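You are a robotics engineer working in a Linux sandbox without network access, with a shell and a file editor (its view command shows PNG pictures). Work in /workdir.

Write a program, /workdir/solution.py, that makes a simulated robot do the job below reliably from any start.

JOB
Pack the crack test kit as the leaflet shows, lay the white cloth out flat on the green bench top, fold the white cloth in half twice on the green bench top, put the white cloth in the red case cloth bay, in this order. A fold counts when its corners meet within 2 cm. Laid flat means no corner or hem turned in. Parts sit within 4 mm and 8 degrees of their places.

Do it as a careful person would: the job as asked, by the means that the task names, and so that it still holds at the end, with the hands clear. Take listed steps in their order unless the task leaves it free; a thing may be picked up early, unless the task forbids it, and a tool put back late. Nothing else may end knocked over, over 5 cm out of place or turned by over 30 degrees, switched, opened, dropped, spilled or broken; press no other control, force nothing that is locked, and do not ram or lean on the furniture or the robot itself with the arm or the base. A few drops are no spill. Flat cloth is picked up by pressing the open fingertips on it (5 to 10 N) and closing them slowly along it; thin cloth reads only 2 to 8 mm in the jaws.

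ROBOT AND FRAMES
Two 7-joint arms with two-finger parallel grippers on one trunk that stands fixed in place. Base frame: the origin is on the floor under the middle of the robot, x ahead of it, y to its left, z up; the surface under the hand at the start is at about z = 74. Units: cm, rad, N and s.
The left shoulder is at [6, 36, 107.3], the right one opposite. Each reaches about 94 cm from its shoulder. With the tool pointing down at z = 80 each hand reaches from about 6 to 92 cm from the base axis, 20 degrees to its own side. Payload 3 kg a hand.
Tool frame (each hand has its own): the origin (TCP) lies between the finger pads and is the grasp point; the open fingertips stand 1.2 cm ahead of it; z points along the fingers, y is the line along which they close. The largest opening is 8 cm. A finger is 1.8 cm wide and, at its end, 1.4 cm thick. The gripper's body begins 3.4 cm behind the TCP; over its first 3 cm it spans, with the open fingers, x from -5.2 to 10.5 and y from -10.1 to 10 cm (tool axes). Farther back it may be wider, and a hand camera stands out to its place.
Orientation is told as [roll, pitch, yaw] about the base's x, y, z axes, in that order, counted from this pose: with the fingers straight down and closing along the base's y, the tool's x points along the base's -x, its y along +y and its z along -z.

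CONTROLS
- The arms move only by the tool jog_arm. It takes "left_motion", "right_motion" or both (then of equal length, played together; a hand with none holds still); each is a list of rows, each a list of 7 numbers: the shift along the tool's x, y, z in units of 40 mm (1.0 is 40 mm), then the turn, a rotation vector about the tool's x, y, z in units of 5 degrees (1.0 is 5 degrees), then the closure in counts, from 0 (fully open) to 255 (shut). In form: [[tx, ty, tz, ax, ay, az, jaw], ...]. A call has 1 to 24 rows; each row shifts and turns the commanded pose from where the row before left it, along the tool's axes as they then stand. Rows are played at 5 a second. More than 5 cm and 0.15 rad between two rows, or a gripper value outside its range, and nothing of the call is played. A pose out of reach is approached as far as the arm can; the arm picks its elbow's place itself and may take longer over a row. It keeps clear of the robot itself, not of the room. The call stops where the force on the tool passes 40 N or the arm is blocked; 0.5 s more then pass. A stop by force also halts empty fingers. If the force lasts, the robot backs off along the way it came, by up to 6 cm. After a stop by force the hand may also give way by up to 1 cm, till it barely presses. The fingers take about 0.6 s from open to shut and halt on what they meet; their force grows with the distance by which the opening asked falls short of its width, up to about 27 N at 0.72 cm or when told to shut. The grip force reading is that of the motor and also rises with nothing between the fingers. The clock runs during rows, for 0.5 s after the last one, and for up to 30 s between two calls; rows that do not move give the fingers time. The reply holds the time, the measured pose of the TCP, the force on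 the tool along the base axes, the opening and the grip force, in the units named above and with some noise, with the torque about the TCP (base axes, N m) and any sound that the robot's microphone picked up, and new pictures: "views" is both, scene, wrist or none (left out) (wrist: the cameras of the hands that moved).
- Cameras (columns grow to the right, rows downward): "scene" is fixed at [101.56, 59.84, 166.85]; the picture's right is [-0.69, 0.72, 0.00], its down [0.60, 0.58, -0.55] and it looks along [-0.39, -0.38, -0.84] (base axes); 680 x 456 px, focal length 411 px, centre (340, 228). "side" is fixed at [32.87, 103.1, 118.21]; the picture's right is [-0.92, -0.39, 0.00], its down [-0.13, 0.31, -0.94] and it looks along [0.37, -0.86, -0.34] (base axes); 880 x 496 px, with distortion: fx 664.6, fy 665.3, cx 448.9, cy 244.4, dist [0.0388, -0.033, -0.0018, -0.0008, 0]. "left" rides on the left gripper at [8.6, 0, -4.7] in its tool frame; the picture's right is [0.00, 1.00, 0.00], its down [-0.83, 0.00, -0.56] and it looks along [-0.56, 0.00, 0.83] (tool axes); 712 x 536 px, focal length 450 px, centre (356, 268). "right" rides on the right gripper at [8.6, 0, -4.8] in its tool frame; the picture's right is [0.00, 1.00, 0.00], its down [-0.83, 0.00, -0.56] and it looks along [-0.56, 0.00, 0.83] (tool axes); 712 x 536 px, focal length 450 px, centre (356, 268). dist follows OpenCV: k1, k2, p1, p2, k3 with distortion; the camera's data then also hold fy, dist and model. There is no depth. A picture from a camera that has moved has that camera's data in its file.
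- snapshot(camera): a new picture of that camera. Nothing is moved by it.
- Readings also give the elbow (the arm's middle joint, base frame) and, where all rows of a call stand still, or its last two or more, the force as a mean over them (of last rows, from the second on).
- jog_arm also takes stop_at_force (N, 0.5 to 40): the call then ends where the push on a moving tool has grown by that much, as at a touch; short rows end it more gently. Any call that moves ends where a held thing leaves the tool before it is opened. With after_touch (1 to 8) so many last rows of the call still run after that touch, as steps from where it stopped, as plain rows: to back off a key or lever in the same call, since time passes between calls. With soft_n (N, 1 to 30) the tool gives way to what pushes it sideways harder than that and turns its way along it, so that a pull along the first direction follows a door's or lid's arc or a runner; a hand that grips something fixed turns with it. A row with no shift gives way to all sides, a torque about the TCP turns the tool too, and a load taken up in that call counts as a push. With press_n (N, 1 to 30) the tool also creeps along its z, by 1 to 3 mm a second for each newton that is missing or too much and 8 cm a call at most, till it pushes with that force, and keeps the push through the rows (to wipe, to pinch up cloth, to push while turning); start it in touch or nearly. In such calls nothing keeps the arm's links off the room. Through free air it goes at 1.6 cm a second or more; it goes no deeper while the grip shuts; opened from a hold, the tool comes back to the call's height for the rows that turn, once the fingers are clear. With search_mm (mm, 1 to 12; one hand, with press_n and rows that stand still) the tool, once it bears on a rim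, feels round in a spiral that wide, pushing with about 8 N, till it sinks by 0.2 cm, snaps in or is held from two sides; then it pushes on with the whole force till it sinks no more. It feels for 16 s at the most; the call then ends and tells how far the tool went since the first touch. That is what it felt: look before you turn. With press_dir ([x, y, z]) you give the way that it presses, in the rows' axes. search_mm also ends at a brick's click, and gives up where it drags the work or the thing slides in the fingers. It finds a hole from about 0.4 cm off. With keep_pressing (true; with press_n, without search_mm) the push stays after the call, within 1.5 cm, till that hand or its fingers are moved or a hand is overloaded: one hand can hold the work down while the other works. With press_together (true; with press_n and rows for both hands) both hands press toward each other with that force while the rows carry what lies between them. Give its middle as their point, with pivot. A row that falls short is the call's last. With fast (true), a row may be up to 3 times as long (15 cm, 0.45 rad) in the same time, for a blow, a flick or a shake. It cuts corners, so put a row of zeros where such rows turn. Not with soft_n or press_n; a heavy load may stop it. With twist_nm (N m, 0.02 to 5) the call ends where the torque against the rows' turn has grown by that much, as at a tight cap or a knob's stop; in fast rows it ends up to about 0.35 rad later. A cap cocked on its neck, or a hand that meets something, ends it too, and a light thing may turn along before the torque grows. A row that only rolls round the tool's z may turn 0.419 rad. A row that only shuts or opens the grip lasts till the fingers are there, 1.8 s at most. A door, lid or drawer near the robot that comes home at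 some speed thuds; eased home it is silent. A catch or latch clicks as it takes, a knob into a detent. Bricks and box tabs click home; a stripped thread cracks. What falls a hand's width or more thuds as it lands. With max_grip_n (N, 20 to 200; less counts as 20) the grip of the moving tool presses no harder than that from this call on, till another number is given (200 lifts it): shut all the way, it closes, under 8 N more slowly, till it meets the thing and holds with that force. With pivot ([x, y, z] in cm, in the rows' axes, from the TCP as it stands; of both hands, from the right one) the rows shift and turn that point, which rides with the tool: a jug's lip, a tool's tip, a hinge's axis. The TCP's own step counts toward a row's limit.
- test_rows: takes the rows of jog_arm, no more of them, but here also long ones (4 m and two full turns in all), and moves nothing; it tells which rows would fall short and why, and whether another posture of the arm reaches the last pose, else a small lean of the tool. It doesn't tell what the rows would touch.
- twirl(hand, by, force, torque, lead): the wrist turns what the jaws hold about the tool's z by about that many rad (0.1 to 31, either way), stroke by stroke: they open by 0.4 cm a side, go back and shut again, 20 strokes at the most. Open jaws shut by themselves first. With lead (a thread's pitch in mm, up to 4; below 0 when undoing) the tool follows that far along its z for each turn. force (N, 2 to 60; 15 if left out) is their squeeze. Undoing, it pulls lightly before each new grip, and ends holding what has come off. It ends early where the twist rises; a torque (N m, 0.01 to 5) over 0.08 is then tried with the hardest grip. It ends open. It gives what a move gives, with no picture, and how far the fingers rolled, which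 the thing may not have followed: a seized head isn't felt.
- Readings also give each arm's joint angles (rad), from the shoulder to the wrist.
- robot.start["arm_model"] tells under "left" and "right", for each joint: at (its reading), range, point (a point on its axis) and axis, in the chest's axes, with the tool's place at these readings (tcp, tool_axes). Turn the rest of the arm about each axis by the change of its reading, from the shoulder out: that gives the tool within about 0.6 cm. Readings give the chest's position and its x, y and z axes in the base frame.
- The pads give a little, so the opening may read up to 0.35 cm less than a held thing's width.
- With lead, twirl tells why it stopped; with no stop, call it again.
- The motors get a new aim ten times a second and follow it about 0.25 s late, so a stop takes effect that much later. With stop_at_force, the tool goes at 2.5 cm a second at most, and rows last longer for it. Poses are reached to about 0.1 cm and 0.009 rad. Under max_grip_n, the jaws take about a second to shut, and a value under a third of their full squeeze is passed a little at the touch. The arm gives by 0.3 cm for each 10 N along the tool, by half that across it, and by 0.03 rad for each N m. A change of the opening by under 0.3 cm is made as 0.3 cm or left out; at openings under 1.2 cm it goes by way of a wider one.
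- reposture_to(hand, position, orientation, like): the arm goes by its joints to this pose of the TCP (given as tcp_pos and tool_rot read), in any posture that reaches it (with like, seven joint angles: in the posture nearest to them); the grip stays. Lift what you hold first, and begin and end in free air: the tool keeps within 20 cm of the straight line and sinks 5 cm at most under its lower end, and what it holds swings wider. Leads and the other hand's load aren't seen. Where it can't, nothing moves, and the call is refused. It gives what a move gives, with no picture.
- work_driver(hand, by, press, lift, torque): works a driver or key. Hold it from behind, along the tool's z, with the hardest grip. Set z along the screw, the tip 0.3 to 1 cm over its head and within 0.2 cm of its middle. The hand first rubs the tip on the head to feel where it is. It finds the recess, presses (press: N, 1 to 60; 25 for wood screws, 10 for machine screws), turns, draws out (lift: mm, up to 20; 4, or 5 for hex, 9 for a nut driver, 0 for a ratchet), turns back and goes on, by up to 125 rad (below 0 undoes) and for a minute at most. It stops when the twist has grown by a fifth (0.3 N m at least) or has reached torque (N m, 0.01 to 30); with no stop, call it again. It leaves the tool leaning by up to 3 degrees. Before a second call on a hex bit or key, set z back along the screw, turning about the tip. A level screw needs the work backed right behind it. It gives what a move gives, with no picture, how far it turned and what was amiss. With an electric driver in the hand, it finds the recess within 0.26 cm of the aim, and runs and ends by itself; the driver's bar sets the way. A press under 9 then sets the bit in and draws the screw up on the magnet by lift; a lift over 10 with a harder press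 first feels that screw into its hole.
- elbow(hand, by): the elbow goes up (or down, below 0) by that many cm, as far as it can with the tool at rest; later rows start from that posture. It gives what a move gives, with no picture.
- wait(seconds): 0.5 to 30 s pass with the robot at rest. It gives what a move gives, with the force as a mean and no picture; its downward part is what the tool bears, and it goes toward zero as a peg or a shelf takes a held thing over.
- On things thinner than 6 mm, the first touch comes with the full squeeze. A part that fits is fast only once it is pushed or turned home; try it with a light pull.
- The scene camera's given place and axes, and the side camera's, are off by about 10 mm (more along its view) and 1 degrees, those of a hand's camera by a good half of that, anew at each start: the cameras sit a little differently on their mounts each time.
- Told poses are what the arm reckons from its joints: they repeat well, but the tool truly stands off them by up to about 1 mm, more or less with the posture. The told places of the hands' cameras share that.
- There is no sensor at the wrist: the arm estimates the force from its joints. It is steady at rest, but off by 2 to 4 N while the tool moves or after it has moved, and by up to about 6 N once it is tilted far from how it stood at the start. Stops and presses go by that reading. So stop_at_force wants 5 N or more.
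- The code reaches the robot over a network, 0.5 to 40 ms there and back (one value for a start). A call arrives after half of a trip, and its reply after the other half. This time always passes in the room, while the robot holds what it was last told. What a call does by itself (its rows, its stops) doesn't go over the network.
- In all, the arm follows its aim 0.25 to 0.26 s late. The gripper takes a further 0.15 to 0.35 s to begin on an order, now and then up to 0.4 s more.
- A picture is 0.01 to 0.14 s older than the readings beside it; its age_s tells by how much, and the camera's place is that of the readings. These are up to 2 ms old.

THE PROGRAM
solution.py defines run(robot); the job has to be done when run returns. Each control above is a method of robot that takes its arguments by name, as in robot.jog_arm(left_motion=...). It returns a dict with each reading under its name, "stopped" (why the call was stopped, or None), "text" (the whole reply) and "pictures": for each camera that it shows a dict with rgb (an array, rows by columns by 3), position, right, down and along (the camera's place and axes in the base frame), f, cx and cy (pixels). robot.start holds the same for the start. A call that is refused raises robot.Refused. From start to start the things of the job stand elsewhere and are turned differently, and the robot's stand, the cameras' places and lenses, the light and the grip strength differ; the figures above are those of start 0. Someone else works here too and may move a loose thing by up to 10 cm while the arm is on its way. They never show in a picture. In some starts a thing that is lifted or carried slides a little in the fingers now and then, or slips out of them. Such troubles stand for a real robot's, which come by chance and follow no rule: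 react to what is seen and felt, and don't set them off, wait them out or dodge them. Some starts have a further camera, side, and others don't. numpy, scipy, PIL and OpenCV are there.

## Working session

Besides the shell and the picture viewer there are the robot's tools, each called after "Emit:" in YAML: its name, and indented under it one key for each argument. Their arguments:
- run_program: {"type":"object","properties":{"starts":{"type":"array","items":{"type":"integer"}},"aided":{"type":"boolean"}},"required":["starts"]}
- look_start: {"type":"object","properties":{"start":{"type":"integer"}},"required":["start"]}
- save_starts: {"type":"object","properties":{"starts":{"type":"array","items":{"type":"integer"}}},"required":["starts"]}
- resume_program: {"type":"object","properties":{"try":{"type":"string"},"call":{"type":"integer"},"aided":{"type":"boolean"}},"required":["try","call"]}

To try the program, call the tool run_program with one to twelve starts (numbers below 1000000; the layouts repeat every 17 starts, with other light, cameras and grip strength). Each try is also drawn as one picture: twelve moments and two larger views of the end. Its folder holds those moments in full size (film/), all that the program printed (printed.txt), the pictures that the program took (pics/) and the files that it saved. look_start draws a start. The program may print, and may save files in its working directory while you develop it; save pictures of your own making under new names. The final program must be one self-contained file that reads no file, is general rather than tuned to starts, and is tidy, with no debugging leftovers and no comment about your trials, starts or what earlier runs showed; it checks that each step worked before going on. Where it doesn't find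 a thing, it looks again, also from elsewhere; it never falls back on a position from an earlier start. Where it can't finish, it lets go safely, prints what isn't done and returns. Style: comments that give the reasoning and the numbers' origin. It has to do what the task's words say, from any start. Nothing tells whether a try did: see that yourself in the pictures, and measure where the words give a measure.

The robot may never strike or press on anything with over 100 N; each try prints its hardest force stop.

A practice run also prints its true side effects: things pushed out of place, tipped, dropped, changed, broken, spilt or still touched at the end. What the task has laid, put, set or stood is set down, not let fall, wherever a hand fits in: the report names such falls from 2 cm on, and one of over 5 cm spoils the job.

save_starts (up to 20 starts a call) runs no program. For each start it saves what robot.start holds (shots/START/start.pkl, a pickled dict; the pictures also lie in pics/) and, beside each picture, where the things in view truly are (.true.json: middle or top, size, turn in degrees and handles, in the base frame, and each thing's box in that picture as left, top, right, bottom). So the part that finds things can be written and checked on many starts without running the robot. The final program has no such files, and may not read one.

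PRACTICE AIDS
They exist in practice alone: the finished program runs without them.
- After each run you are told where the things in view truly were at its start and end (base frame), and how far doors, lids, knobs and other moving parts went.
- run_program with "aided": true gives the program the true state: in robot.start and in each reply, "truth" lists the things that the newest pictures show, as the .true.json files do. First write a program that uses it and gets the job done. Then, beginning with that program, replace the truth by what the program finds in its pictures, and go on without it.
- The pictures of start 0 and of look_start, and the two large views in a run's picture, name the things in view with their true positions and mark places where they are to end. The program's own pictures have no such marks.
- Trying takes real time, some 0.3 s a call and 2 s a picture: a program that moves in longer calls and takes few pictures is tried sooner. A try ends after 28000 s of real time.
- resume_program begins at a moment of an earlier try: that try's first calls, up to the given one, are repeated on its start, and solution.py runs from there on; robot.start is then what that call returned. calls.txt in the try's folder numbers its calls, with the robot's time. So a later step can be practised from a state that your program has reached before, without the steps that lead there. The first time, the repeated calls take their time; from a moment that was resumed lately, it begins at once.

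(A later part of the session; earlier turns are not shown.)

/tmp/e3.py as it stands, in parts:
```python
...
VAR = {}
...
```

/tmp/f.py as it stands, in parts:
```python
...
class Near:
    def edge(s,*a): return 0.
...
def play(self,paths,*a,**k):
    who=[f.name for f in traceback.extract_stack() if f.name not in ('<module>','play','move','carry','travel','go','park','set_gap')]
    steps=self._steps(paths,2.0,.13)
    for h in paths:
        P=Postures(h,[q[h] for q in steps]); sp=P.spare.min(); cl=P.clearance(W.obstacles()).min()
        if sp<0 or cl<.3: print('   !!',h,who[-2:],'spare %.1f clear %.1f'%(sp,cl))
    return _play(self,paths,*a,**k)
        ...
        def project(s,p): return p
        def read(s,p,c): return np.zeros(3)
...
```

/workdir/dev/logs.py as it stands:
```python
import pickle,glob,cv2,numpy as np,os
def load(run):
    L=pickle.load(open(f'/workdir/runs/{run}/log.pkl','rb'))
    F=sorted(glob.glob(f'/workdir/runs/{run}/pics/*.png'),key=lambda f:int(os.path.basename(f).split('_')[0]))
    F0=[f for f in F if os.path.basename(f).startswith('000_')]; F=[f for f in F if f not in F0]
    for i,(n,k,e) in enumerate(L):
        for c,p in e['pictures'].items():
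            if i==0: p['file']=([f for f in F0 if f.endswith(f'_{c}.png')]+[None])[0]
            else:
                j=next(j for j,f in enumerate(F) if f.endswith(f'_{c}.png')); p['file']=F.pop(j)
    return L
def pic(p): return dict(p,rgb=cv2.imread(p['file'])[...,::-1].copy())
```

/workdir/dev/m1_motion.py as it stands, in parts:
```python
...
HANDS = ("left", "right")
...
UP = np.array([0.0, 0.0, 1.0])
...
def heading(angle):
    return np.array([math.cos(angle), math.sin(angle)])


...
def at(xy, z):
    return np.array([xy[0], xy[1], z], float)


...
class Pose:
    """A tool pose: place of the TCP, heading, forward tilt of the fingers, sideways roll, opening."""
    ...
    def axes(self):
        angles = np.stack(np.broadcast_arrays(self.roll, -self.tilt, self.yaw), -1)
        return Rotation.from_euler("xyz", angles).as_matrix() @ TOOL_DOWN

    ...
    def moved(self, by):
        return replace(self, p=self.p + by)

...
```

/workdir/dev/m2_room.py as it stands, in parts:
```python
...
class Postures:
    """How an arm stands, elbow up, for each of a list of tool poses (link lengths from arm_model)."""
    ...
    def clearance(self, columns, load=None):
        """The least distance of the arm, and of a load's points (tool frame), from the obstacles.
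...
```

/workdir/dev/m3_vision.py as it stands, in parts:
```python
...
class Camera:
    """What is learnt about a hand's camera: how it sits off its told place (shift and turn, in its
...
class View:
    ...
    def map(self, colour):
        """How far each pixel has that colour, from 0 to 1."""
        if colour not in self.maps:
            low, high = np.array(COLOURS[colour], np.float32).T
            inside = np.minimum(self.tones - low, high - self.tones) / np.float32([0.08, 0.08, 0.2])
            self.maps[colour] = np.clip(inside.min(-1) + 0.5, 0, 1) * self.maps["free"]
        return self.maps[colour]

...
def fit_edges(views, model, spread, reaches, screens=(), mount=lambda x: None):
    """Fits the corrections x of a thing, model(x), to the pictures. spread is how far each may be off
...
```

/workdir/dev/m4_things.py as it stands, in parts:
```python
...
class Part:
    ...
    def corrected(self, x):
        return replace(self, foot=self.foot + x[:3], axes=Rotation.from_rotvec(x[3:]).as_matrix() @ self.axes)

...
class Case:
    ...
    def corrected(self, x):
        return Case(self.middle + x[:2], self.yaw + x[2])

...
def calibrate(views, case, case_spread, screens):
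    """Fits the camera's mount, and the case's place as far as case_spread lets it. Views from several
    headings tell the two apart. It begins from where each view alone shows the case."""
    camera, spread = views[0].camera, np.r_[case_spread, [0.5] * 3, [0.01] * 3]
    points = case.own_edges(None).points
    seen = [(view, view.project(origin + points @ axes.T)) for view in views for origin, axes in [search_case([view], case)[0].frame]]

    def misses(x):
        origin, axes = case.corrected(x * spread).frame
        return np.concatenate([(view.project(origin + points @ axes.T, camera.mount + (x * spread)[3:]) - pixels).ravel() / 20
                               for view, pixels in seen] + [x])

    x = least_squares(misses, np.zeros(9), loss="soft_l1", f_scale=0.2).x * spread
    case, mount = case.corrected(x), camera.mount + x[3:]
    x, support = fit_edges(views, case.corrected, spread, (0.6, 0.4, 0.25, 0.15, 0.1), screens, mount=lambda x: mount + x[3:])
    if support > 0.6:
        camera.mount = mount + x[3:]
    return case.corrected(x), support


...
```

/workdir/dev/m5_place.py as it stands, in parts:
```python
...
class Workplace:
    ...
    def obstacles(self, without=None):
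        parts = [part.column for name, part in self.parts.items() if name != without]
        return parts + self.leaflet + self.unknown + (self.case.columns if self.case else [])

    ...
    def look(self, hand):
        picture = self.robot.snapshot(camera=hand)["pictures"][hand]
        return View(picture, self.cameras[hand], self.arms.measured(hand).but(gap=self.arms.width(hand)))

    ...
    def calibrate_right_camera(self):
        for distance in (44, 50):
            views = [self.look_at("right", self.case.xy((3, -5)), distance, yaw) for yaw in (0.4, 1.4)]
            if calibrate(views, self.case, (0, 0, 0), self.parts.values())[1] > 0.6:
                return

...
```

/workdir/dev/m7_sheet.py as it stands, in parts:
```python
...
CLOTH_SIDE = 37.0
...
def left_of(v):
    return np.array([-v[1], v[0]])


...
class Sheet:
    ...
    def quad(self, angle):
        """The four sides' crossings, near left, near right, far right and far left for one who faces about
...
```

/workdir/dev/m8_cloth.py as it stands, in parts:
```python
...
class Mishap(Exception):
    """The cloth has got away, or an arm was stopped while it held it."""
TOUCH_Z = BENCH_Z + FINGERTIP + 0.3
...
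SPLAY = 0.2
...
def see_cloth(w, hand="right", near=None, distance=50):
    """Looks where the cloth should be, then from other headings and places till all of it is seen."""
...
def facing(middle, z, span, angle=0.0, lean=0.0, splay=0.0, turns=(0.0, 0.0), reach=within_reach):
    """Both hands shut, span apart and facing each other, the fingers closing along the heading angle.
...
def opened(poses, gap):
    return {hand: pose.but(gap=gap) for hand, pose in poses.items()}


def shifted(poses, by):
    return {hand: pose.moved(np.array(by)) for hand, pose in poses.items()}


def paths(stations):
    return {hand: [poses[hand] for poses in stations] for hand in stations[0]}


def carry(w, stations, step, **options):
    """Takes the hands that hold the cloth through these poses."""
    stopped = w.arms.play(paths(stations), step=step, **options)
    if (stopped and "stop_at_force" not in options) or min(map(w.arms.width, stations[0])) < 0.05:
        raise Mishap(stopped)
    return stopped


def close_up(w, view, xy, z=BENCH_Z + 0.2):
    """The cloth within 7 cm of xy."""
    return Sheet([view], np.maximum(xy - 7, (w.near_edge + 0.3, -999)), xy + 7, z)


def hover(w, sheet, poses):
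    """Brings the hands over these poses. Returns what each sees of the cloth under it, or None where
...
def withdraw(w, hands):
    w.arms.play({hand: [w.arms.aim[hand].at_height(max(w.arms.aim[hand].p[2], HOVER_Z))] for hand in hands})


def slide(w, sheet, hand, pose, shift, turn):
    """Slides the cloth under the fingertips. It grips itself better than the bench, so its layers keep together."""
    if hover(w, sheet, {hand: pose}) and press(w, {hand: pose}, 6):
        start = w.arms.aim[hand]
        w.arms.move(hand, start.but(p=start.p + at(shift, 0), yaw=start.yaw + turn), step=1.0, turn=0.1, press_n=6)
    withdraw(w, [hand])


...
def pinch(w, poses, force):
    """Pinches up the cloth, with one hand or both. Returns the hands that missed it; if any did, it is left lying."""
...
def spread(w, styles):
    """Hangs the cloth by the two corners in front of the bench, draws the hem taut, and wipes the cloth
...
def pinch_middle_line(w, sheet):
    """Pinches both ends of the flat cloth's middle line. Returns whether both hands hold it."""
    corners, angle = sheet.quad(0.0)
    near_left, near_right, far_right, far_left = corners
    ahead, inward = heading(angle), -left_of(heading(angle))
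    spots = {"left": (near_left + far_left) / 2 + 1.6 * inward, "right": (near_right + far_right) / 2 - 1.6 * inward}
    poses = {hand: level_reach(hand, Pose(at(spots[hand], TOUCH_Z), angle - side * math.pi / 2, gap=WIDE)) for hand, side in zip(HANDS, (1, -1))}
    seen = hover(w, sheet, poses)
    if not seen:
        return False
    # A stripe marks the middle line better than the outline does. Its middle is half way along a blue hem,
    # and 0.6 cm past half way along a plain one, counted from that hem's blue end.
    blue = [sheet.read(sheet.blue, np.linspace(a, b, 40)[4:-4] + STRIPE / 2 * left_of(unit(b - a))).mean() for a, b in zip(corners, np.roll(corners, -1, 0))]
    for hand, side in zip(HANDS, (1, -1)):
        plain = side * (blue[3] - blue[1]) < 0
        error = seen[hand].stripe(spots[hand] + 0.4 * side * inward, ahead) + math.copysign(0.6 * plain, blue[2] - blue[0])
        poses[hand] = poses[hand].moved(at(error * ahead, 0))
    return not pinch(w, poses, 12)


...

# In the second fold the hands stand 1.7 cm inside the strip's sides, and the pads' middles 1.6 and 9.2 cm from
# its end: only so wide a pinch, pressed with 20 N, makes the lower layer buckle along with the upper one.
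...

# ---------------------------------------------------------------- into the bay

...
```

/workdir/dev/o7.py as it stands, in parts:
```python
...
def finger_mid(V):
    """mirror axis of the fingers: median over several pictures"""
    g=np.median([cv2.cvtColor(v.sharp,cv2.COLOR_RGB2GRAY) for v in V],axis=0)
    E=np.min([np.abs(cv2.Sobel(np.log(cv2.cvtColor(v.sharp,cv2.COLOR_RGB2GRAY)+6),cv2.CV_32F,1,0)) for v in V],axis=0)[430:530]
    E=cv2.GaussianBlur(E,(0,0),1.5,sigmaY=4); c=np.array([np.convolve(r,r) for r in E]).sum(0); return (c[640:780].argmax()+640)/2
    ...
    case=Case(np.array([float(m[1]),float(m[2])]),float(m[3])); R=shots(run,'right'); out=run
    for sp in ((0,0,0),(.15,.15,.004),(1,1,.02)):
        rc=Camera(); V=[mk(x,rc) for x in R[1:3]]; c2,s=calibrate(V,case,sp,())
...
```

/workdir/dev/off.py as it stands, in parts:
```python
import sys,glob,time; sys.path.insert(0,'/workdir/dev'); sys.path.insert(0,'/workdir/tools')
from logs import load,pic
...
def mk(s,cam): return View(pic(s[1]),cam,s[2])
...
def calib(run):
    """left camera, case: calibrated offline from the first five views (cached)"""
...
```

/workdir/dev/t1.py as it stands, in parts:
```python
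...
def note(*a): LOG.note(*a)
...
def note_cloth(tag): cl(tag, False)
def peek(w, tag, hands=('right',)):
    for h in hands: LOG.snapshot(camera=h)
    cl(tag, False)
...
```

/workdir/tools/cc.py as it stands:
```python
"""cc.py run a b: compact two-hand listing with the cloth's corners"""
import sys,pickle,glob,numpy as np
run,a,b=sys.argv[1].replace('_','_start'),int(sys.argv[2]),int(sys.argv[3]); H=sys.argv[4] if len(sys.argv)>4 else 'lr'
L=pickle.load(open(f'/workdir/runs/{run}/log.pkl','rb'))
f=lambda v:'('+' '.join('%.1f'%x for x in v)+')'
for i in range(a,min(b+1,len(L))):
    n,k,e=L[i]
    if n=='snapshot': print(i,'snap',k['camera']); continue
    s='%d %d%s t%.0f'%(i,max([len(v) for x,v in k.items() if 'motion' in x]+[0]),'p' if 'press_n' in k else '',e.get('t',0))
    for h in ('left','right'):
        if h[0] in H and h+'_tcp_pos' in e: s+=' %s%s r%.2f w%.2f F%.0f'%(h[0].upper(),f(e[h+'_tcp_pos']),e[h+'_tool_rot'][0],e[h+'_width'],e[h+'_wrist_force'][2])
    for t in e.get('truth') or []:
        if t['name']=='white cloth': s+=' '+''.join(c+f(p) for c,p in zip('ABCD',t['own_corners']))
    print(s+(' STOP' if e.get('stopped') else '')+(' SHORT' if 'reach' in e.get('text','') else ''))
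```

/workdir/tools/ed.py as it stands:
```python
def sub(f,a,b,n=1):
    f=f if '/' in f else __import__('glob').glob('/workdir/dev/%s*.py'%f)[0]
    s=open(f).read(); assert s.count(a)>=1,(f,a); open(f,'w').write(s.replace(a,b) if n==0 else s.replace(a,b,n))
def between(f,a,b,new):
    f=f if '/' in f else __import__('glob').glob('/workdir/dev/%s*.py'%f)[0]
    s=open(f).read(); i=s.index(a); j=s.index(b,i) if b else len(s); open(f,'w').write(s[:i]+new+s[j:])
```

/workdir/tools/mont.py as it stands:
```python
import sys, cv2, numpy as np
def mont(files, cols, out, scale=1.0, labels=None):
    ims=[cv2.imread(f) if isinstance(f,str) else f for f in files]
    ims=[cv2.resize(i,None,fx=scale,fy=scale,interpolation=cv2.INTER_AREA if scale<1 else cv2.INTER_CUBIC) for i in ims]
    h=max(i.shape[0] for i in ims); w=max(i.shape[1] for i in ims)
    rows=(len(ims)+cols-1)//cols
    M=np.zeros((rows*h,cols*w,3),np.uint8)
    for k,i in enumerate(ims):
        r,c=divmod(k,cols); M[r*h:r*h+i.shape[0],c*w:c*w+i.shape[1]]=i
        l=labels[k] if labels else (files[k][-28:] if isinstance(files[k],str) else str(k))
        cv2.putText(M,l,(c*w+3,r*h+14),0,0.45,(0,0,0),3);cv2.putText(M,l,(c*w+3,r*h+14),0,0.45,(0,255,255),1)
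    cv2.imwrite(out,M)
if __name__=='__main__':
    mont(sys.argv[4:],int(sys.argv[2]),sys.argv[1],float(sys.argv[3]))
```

```bash
cd /workdir && python3 - <<'E'
import re
s=open('dev/o7.py').read()
a=s.index("    for sp in"); 
s=s[:a]+'''    rc=Camera(); V=[mk(x,rc) for x in R[1:3]]; fm=finger_mid(V)
    for sp in ((0,0,0),(.15,.15,.004),(.15,.15,.004)):
        c2,s=calibrate(V,case,sp,())
        v=V[0]; q=v.hand_pose; tip=q.p+q.axes@np.array([0.9,0,0.6])
        out+=' | %.2f %5.1f'%(s,v.project(tip)[0]-fm)
    print(out,flush=True)
'''
open('dev/o7.py','w').write(s)
E
python3 dev/o7.py $(cd runs; ls -d 056_* 055_* 054_*)
```

```text
054_start51 | 0.86  12.1 | 1.00  -9.9 | 1.00 -10.6
054_start52 | 1.00   3.4 | 1.00  -2.0 | 1.00  -2.5
054_start53 | 0.92  25.5 | 1.00  -5.9 | 1.00  -6.3
054_start54 | 1.00 -12.0 | 1.00  -5.3 | 1.00  -4.6
054_start55 | 1.00 -15.6 | 1.00  -1.2 | 1.00  -0.1
054_start56 | 1.00  -3.2 | 1.00  -1.9 | 1.00  -2.1
054_start59 | 1.00  -5.1 | 1.00   0.3 | 1.00   0.4
054_start61 | 1.00  16.2 | 1.00  -0.5 | 1.00  -1.4
054_start62 | 0.97  23.2 | 1.00  -2.8 | 1.00  -3.3
054_start65 | 0.72 -78.0 | 1.00   0.9 | 1.00   1.2
054_start66 | 0.88  11.1 | 1.00  49.3 | 1.00  49.6
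054_start67 | 0.99 -10.2 | 1.00  -3.4 | 1.00  -3.0
055_start68 | 0.90  10.7 | 0.64  37.4 | 0.64  37.5
055_start69 | 0.88   5.2 | 1.00  -5.4 | 1.00  -5.1
055_start70 | 1.00 -20.3 | 1.00  -4.3 | 1.00  -3.9
055_start71 | 0.99  17.8 | 1.00  -2.7 | 1.00  -3.4
055_start73 | 0.94  16.3 | 1.00  -2.1 | 1.00  -2.8
055_start76 | 0.92  10.9 | 1.00  -2.5 | 1.00  -3.1
055_start78 | 0.98 -19.5 | 1.00  -3.5 | 1.00  -2.9
055_start79 | 1.00 -26.7 | 1.00  -0.3 | 1.00   0.2
055_start81 | 0.90 -61.1 | 1.00  -0.2 | 1.00  -0.0
055_start82 | 1.00   6.4 | 1.00  -4.0 | 1.00  -4.2
055_start83 | 1.00   4.7 | 1.00   0.5 | 1.00   0.2
055_start84 | 1.00  -2.0 | 1.00   1.9 | 1.00   2.2
056_start100 | 1.00  -9.8 | 1.00  -4.2 | 1.00  -3.8
056_start101 | 1.00  -5.0 | 1.00   0.1 | 1.00   0.1
056_start85 | 1.00  -2.0 | 1.00  -0.3 | 0.65  38.5
056_start86 | 0.99   1.9 | 1.00 -12.7 | 1.00 -13.7
056_start87 | 0.97 -25.4 | 1.00  -2.7 | 1.00  -2.1
056_start88 | 0.85 -42.8 | 1.00  -5.7 | 1.00  -5.3
056_start90 | 1.00  -0.3 | 1.00  -0.7 | 1.00  -0.6
056_start93 | 0.99  -0.7 | 1.00   2.4 | 1.00   2.3
056_start95 | 0.94 -39.2 | 1.00   1.5 | 1.00   2.0
056_start96 | 1.00   0.6 | 1.00  -3.8 | 1.00  -3.9
056_start98 | 1.00   6.0 | 1.00  -9.6 | 1.00 -10.3
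056_start99 | 1.00  -0.9 | 1.00  -1.7 | 1.00  -1.9
```

```bash
cd /workdir && python3 - <<'E'
import sys; sys.path.insert(0,'/workdir/tools')
from ed import *
sub('m4','''    x, support = fit_edges(views, case.corrected, spread, (0.6, 0.4, 0.25, 0.15, 0.1), screens, mount=lambda x: mount + x[3:])
    if support > 0.6:
        camera.mount = mount + x[3:]
    return case.corrected(x), support
''','''    # The two arms' reckonings differ by 1 to 2 mm. Unless the case may give that much, the mount is fitted 1 cm off.
    for give in (0.0, 1.0):
        spread[:3] = np.maximum(spread[:3], give * np.array([0.15, 0.15, 0.004]))
        x, support = fit_edges(views, case.corrected, spread, (0.6, 0.4, 0.25, 0.15, 0.1), screens, mount=lambda x: mount + x[3:])
        case, mount = case.corrected(x), mount + x[3:]
    if support > 0.6:
        camera.mount = mount
    return case, support
''')
sub('m5',"self.parts.values())[1] > 0.6:\n                return","self.parts.values())[1] > 0.85:\n                return")
s=open('dev/o7.py').read().replace("((0,0,0),(.15,.15,.004),(.15,.15,.004))","((0,0,0),)").replace("print(out,flush=True)","print(out,fm,end='; ',flush=True)")
open('dev/o7.py','w').write(s)
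E
python3 dev/o7.py $(cd runs; ls -d 056_* 055_* 054_*)
```

```text
054_start51 | 1.00 -10.2 376.5; 054_start52 | 1.00  -2.0 345.0; 054_start53 | 1.00  -5.9 352.0; 054_start54 | 1.00  -5.1 341.0; 054_start55 | 1.00  -0.9 372.0; 054_start56 | 1.00  -2.1 348.5; 054_start59 | 1.00   0.2 355.0; 054_start61 | 1.00  -0.5 331.5; 054_start62 | 1.00  -2.8 357.5; 054_start65 | 1.00   0.9 323.5; 054_start66 | 1.00  48.9 363.0; 054_start67 | 1.00  -3.5 379.5; 055_start68 | 1.00  -9.2 347.5; 055_start69 | 1.00  -5.1 354.0; 055_start70 | 1.00  -4.7 346.0; 055_start71 | 1.00  -2.8 373.5; 055_start73 | 1.00  -1.8 352.5; 055_start76 | 1.00  -2.3 376.0; 055_start78 | 1.00  -3.8 362.5; 055_start79 | 1.00  -0.1 320.0; 055_start81 | 1.00  -0.3 380.0; 055_start82 | 1.00  -3.8 336.5; 055_start83 | 1.00   0.1 370.0; 055_start84 | 1.00   2.0 340.0; 056_start100 | 1.00  -4.3 321.0; 056_start101 | 1.00  -0.1 344.0; 056_start85 | 1.00  -0.5 342.5; 056_start86 | 1.00 -13.1 381.5; 056_start87 | 1.00  -2.7 342.0; 056_start88 | 1.00  -5.7 344.5; 056_start90 | 1.00  -0.3 361.5; 056_start93 | 1.00   2.3 367.0; 056_start95 | 1.00   1.5 348.0; 056_start96 | 1.00  -3.6 363.5; 056_start98 | 1.00  -9.4 382.0; 056_start99 | 1.00  -1.7 360.0; 
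```

```bash
cd /workdir && cp dev/m8_cloth.py /tmp/m8_056.py && python3 - <<'E'
import sys; sys.path.insert(0,'/workdir/tools')
from ed import *
between('m8','# In the second fold the hands stand','# ---------------------------------------------------------------- into the bay','''# In the second fold the hands stand 1.7 cm inside the strip's sides. The outer pad stands on the very end, and the
# pinch takes up the last 4.6 cm; so near the end and pressed hard, the lower layer buckles along with the upper one.
SPAN, TAKEN, OUTER_PAD = CLOTH_SIDE / 2 - 2 * 1.7, 4.6, 0.5
LANDING_LEAN = -0.5


def over_strip(corner, angle, ahead, height, lean=0.0):
    """Both hands over the strip that runs from this near right corner toward the heading angle."""
    middle = corner + ahead * heading(angle) + CLOTH_SIDE / 4 * left_of(heading(angle))
    return facing(middle, TOUCH_Z + height, SPAN, angle, lean, SPLAY, reach=level_reach)


def crease_x(w):
    """Where the second crease is to lie: as near as bench and robot allow, since the hands lean away to land."""
    return max(w.near_edge + 3.5, 40.0)


def folding_place(w):
    """Where the strip's near right corner is to lie: 43 cm or more from the shoulders, as an arm cannot
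    gauge its push closer in, and as far left as case and leaflet leave room for the left arm."""
    def room(corner):
        crease = crease_x(w) - corner[0]
        poses = [over_strip(corner, 0.0, *station)["left"] for station in ((3, 0), (crease + 14, 1, LANDING_LEAN), (crease + 24, 1))]
        return min(Postures("left", poses).clearance(w.obstacles()).min(), 2.5)

    return max((np.array([max(w.near_edge + 4, 49.0), w.case.middle[1] - y]) for y in range(48, 60)), key=room)


def pinch_end(w, sheet, angle):
    """Pinches the strip's near end. Returns whether both hands hold it."""
    ahead, right, depth = heading(angle), -left_of(heading(angle)), VAR["outer"] + VAR["span"] / 2
    corner = sheet.quad(angle)[0][1]
    poses = opened(over_strip(corner, angle, depth, 0), VAR["span"] - 1.4)
    seen = hover(w, sheet, poses)
    if not seen:
        return False
    sideways = seen["right"].edge(corner + depth * ahead, right)
    for hand, pose in poses.items():
        poses[hand] = pose.moved(at(sideways * right - seen[hand].edge(pose.p[:2] - depth * ahead + (hand == "left") * right, -ahead) * ahead, 0))
    note_cloth("before")
    if pinch(w, poses, VAR["force"]):
        return False
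    peek(w, "pinched", HANDS); note("widths", *map(w.arms.width, HANDS))
    return True


def see_far_end(w, corner, angle):
    """The far right corner and the heading of the strip that lies under the hands, as their cameras see it."""
    ahead, left = heading(angle), left_of(heading(angle))
    seen = {hand: close_up(w, w.look(hand), corner + across * left) for hand, across in zip(HANDS, (14, 2))}
    ends = {hand: seen[hand].edge(corner + across * left, ahead) for hand, across in zip(HANDS, (14, 2))}
    corner = corner + ends["right"] * ahead
    corner = corner - seen["right"].edge(corner - 1.5 * ahead, -left) * left
    note("far end", corner, angle, ends); note_cloth("far end")
    return corner, angle + np.clip((ends["right"] - ends["left"]) / 12, -0.05, 0.05)


def carry_over(w, corner, angle):
    """Draws the strip near by its pinched end and brings that end over the other one.
    Returns the far right corner and the heading of the lower half."""
    crease = np.array([crease_x(w), corner[1]])
    # Lifted 16 cm, the strip's far end trails 24 cm behind the fingers.
    carry(w, [over_strip(corner, angle, 2, 8), over_strip(crease, 0.0, -5.5, 16, -0.2)], 1.8)
    peek(w, "drawn")
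    carry(w, [over_strip(crease, 0.0, ahead, height, lean) for ahead, height, lean in ((2, 13, -0.2), (8, 9.5, -0.3), (10.5, 6, LANDING_LEAN))], 1.5)
    return see_far_end(w, crease + (CLOTH_SIDE / 2, 0), 0.0)


def land(w, corner, angle):
    """The pinched tip is doubled back, and lying flat it would stay so. It springs open if the upper finger makes
    room while the lower one still props it up; then the hands draw away and let it sink."""
    def propping(gap, ahead=0.0, lean=LANDING_LEAN):
        return opened(over_strip(corner, angle, VAR["over"] - TAKEN + ahead - gap / 2 * math.cos(lean), 1.0 - gap / 2 * math.sin(lean), lean), gap)

    carry(w, [shifted(propping(0.0, -0.3), 1.5 * UP), propping(0.0)], 0.8)
    peek(w, "landed", HANDS)
    w.arms.play(paths([propping(gap) for gap in (1.3, 2.0, 2.7, 3.4, 4.1, 4.8, 5.5, 5.5, 5.5)]))
    peek(w, "opened", HANDS)
    w.arms.play(paths([propping(5.5, 5.0)]), step=0.6)
    peek(w, "drawn away", HANDS)
    withdraw(w, HANDS)


def fold_to_square(w, sheet):
    """The strip is turned to point away from the robot, and its near end is brought over to the far one.
    Returns the square as seen, the second crease near and the first on the left."""
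    place, angle = folding_place(w), -math.pi / 2
    for _ in range(7):
        corners, angle = sheet.quad(angle)
        middle = corners.mean(0)
        if abs(angle) > 0.2 or np.linalg.norm(corners[1] - place) > 3:
            goal = place + (CLOTH_SIDE / 2, CLOTH_SIDE / 4)
            slide(w, sheet, "right", Pose(at(middle, TOUCH_Z), angle + math.pi / 2), goal - middle, -angle)
            middle, angle = goal, 0.0
        elif pinch_end(w, sheet, angle):
            break
        sheet = see_cloth(w, near=middle, distance=44)
    else:
        raise Mishap("the second fold was not pinched")
    corner, angle = carry_over(w, corners[1], angle)
    land(w, corner, angle)
    return see_cloth(w, near=corner + CLOTH_SIDE / 4 * (left_of(heading(angle)) - heading(angle)), distance=36)


''')
sub('m8',"+ math.copysign(0.6 * plain, blue[2] - blue[0])","+ math.copysign(0.6 * plain, blue[2] - blue[0]) + 0.05 + 0.2 * side")
E
cat tools/ed.py; python3 tools/cc.py 056_87 198 208 | cut -c1-190
python3 - <<'E'
exec(open('/workdir/dev/off.py').read())
import os
for r in ('056_start87','056_start99','056_start90'):
    if os.path.exists(f'/tmp/cal_{r}.pkl'): os.remove(f'/tmp/cal_{r}.pkl')
    cam,case,rc=calib(r); print(r,np.round(cam.mount,4).tolist(),np.round(rc.mount,4).tolist(),case)
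E
```

```text
def sub(f,a,b,n=1):
    f=f if '/' in f else __import__('glob').glob('/workdir/dev/%s*.py'%f)[0]
    s=open(f).read(); assert s.count(a)>=1,(f,a); open(f,'w').write(s.replace(a,b) if n==0 else s.replace(a,b,n))
def between(f,a,b,new):
    f=f if '/' in f else __import__('glob').glob('/workdir/dev/%s*.py'%f)[0]
    s=open(f).read(); i=s.index(a); j=s.index(b,i) if b else len(s); open(f,'w').write(s[:i]+new+s[j:])
198 4 t370 L(36.0 52.0 110.0) r-0.00 w8.00 F-1 R(67.4 -8.7 87.7) r-0.00 w8.00 F1 A(47.9 -15.7 74.1)B(85.0 -18.5 74.4)C(85.9 -18.2 74.1)D(48.4 -16.8 74.1)
199 14 t374 L(36.0 52.0 110.0) r-0.00 w8.00 F-0 R(65.0 -8.7 109.5) r0.01 w8.00 F-0 A(47.9 -15.7 74.1)B(85.0 -18.5 74.4)C(85.9 -18.2 74.1)D(48.4 -16.8 74.1)
200 snap right
201 14 t378 L(36.0 52.0 110.0) r-0.00 w8.00 F-0 R(52.8 -15.8 88.0) r-0.01 w6.20 F2 A(47.9 -15.7 74.1)B(85.0 -18.5 74.4)C(85.9 -18.2 74.1)D(48.4 -16.8 74.1)
202 17 t382 L(53.3 -0.6 88.0) r0.00 w6.30 F-1 R(52.8 -15.8 88.0) r-0.01 w6.20 F-1 A(47.9 -15.7 74.1)B(85.0 -18.5 74.4)C(85.9 -18.2 74.1)D(48.4 -16.8 74.1)
203 snap left
204 snap right
205 3 t383 L(54.5 -0.5 77.9) r0.00 w6.30 F-1 R(52.9 -15.6 77.9) r-0.00 w6.20 F2 A(47.9 -15.7 74.1)B(85.0 -18.5 74.4)C(85.9 -18.2 74.1)D(48.4 -16.8 74.1)
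206 3 t384 L(54.5 -0.5 76.2) r0.00 w6.30 F2 R(52.9 -15.6 76.0) r-0.00 w6.20 F1 A(47.9 -15.5 74.1)B(85.0 -18.5 74.3)C(85.9 -18.2 74.1)D(48.5 -16.6 74.1)
207 13p t388 L(54.7 -0.8 75.6) r-0.01 w6.12 F21 R(53.1 -15.4 75.5) r-0.01 w6.20 F24 A(48.0 -15.2 74.1)B(85.0 -18.5 74.3)C(85.9 -18.2 74.1)D(48.6 -16.3 74.0)
208 6p t393 L(54.7 -0.9 75.6) r0.00 w0.86 F19 R(53.1 -15.3 75.5) r-0.01 w1.06 F16 A(50.7 -15.3 74.1)B(83.0 -18.2 74.3)C(83.9 -17.9 74.1)D(51.3 -16.2 74.0)
056_start87 [-0.4035, 0.4145, 0.1043, 0.0006, 0.0043, -0.0045] [0.3432, 0.2456, 0.3825, -0.0021, -0.0031, 0.0002] Case(middle=array([55.48, 30.09]), yaw=np.float64(-0.001576853625647914))
056_start99 [-0.0038, -0.5558, 0.1919, 0.0007, -0.0045, 0.0017] [0.0238, -0.3383, -0.3573, 0.0067, -0.0085, 0.0044] Case(middle=array([45.44, 34.97]), yaw=np.float64(-0.00012429054738272337))
056_start90 [-0.2866, 0.2935, -0.8333, 0.0025, -0.0032, -0.0119] [-0.0714, 0.1231, 0.7066, 0.0111, 0.0006, -0.0038] Case(middle=array([55.55, 35.15]), yaw=np.float64(0.0019086951881279947))
```

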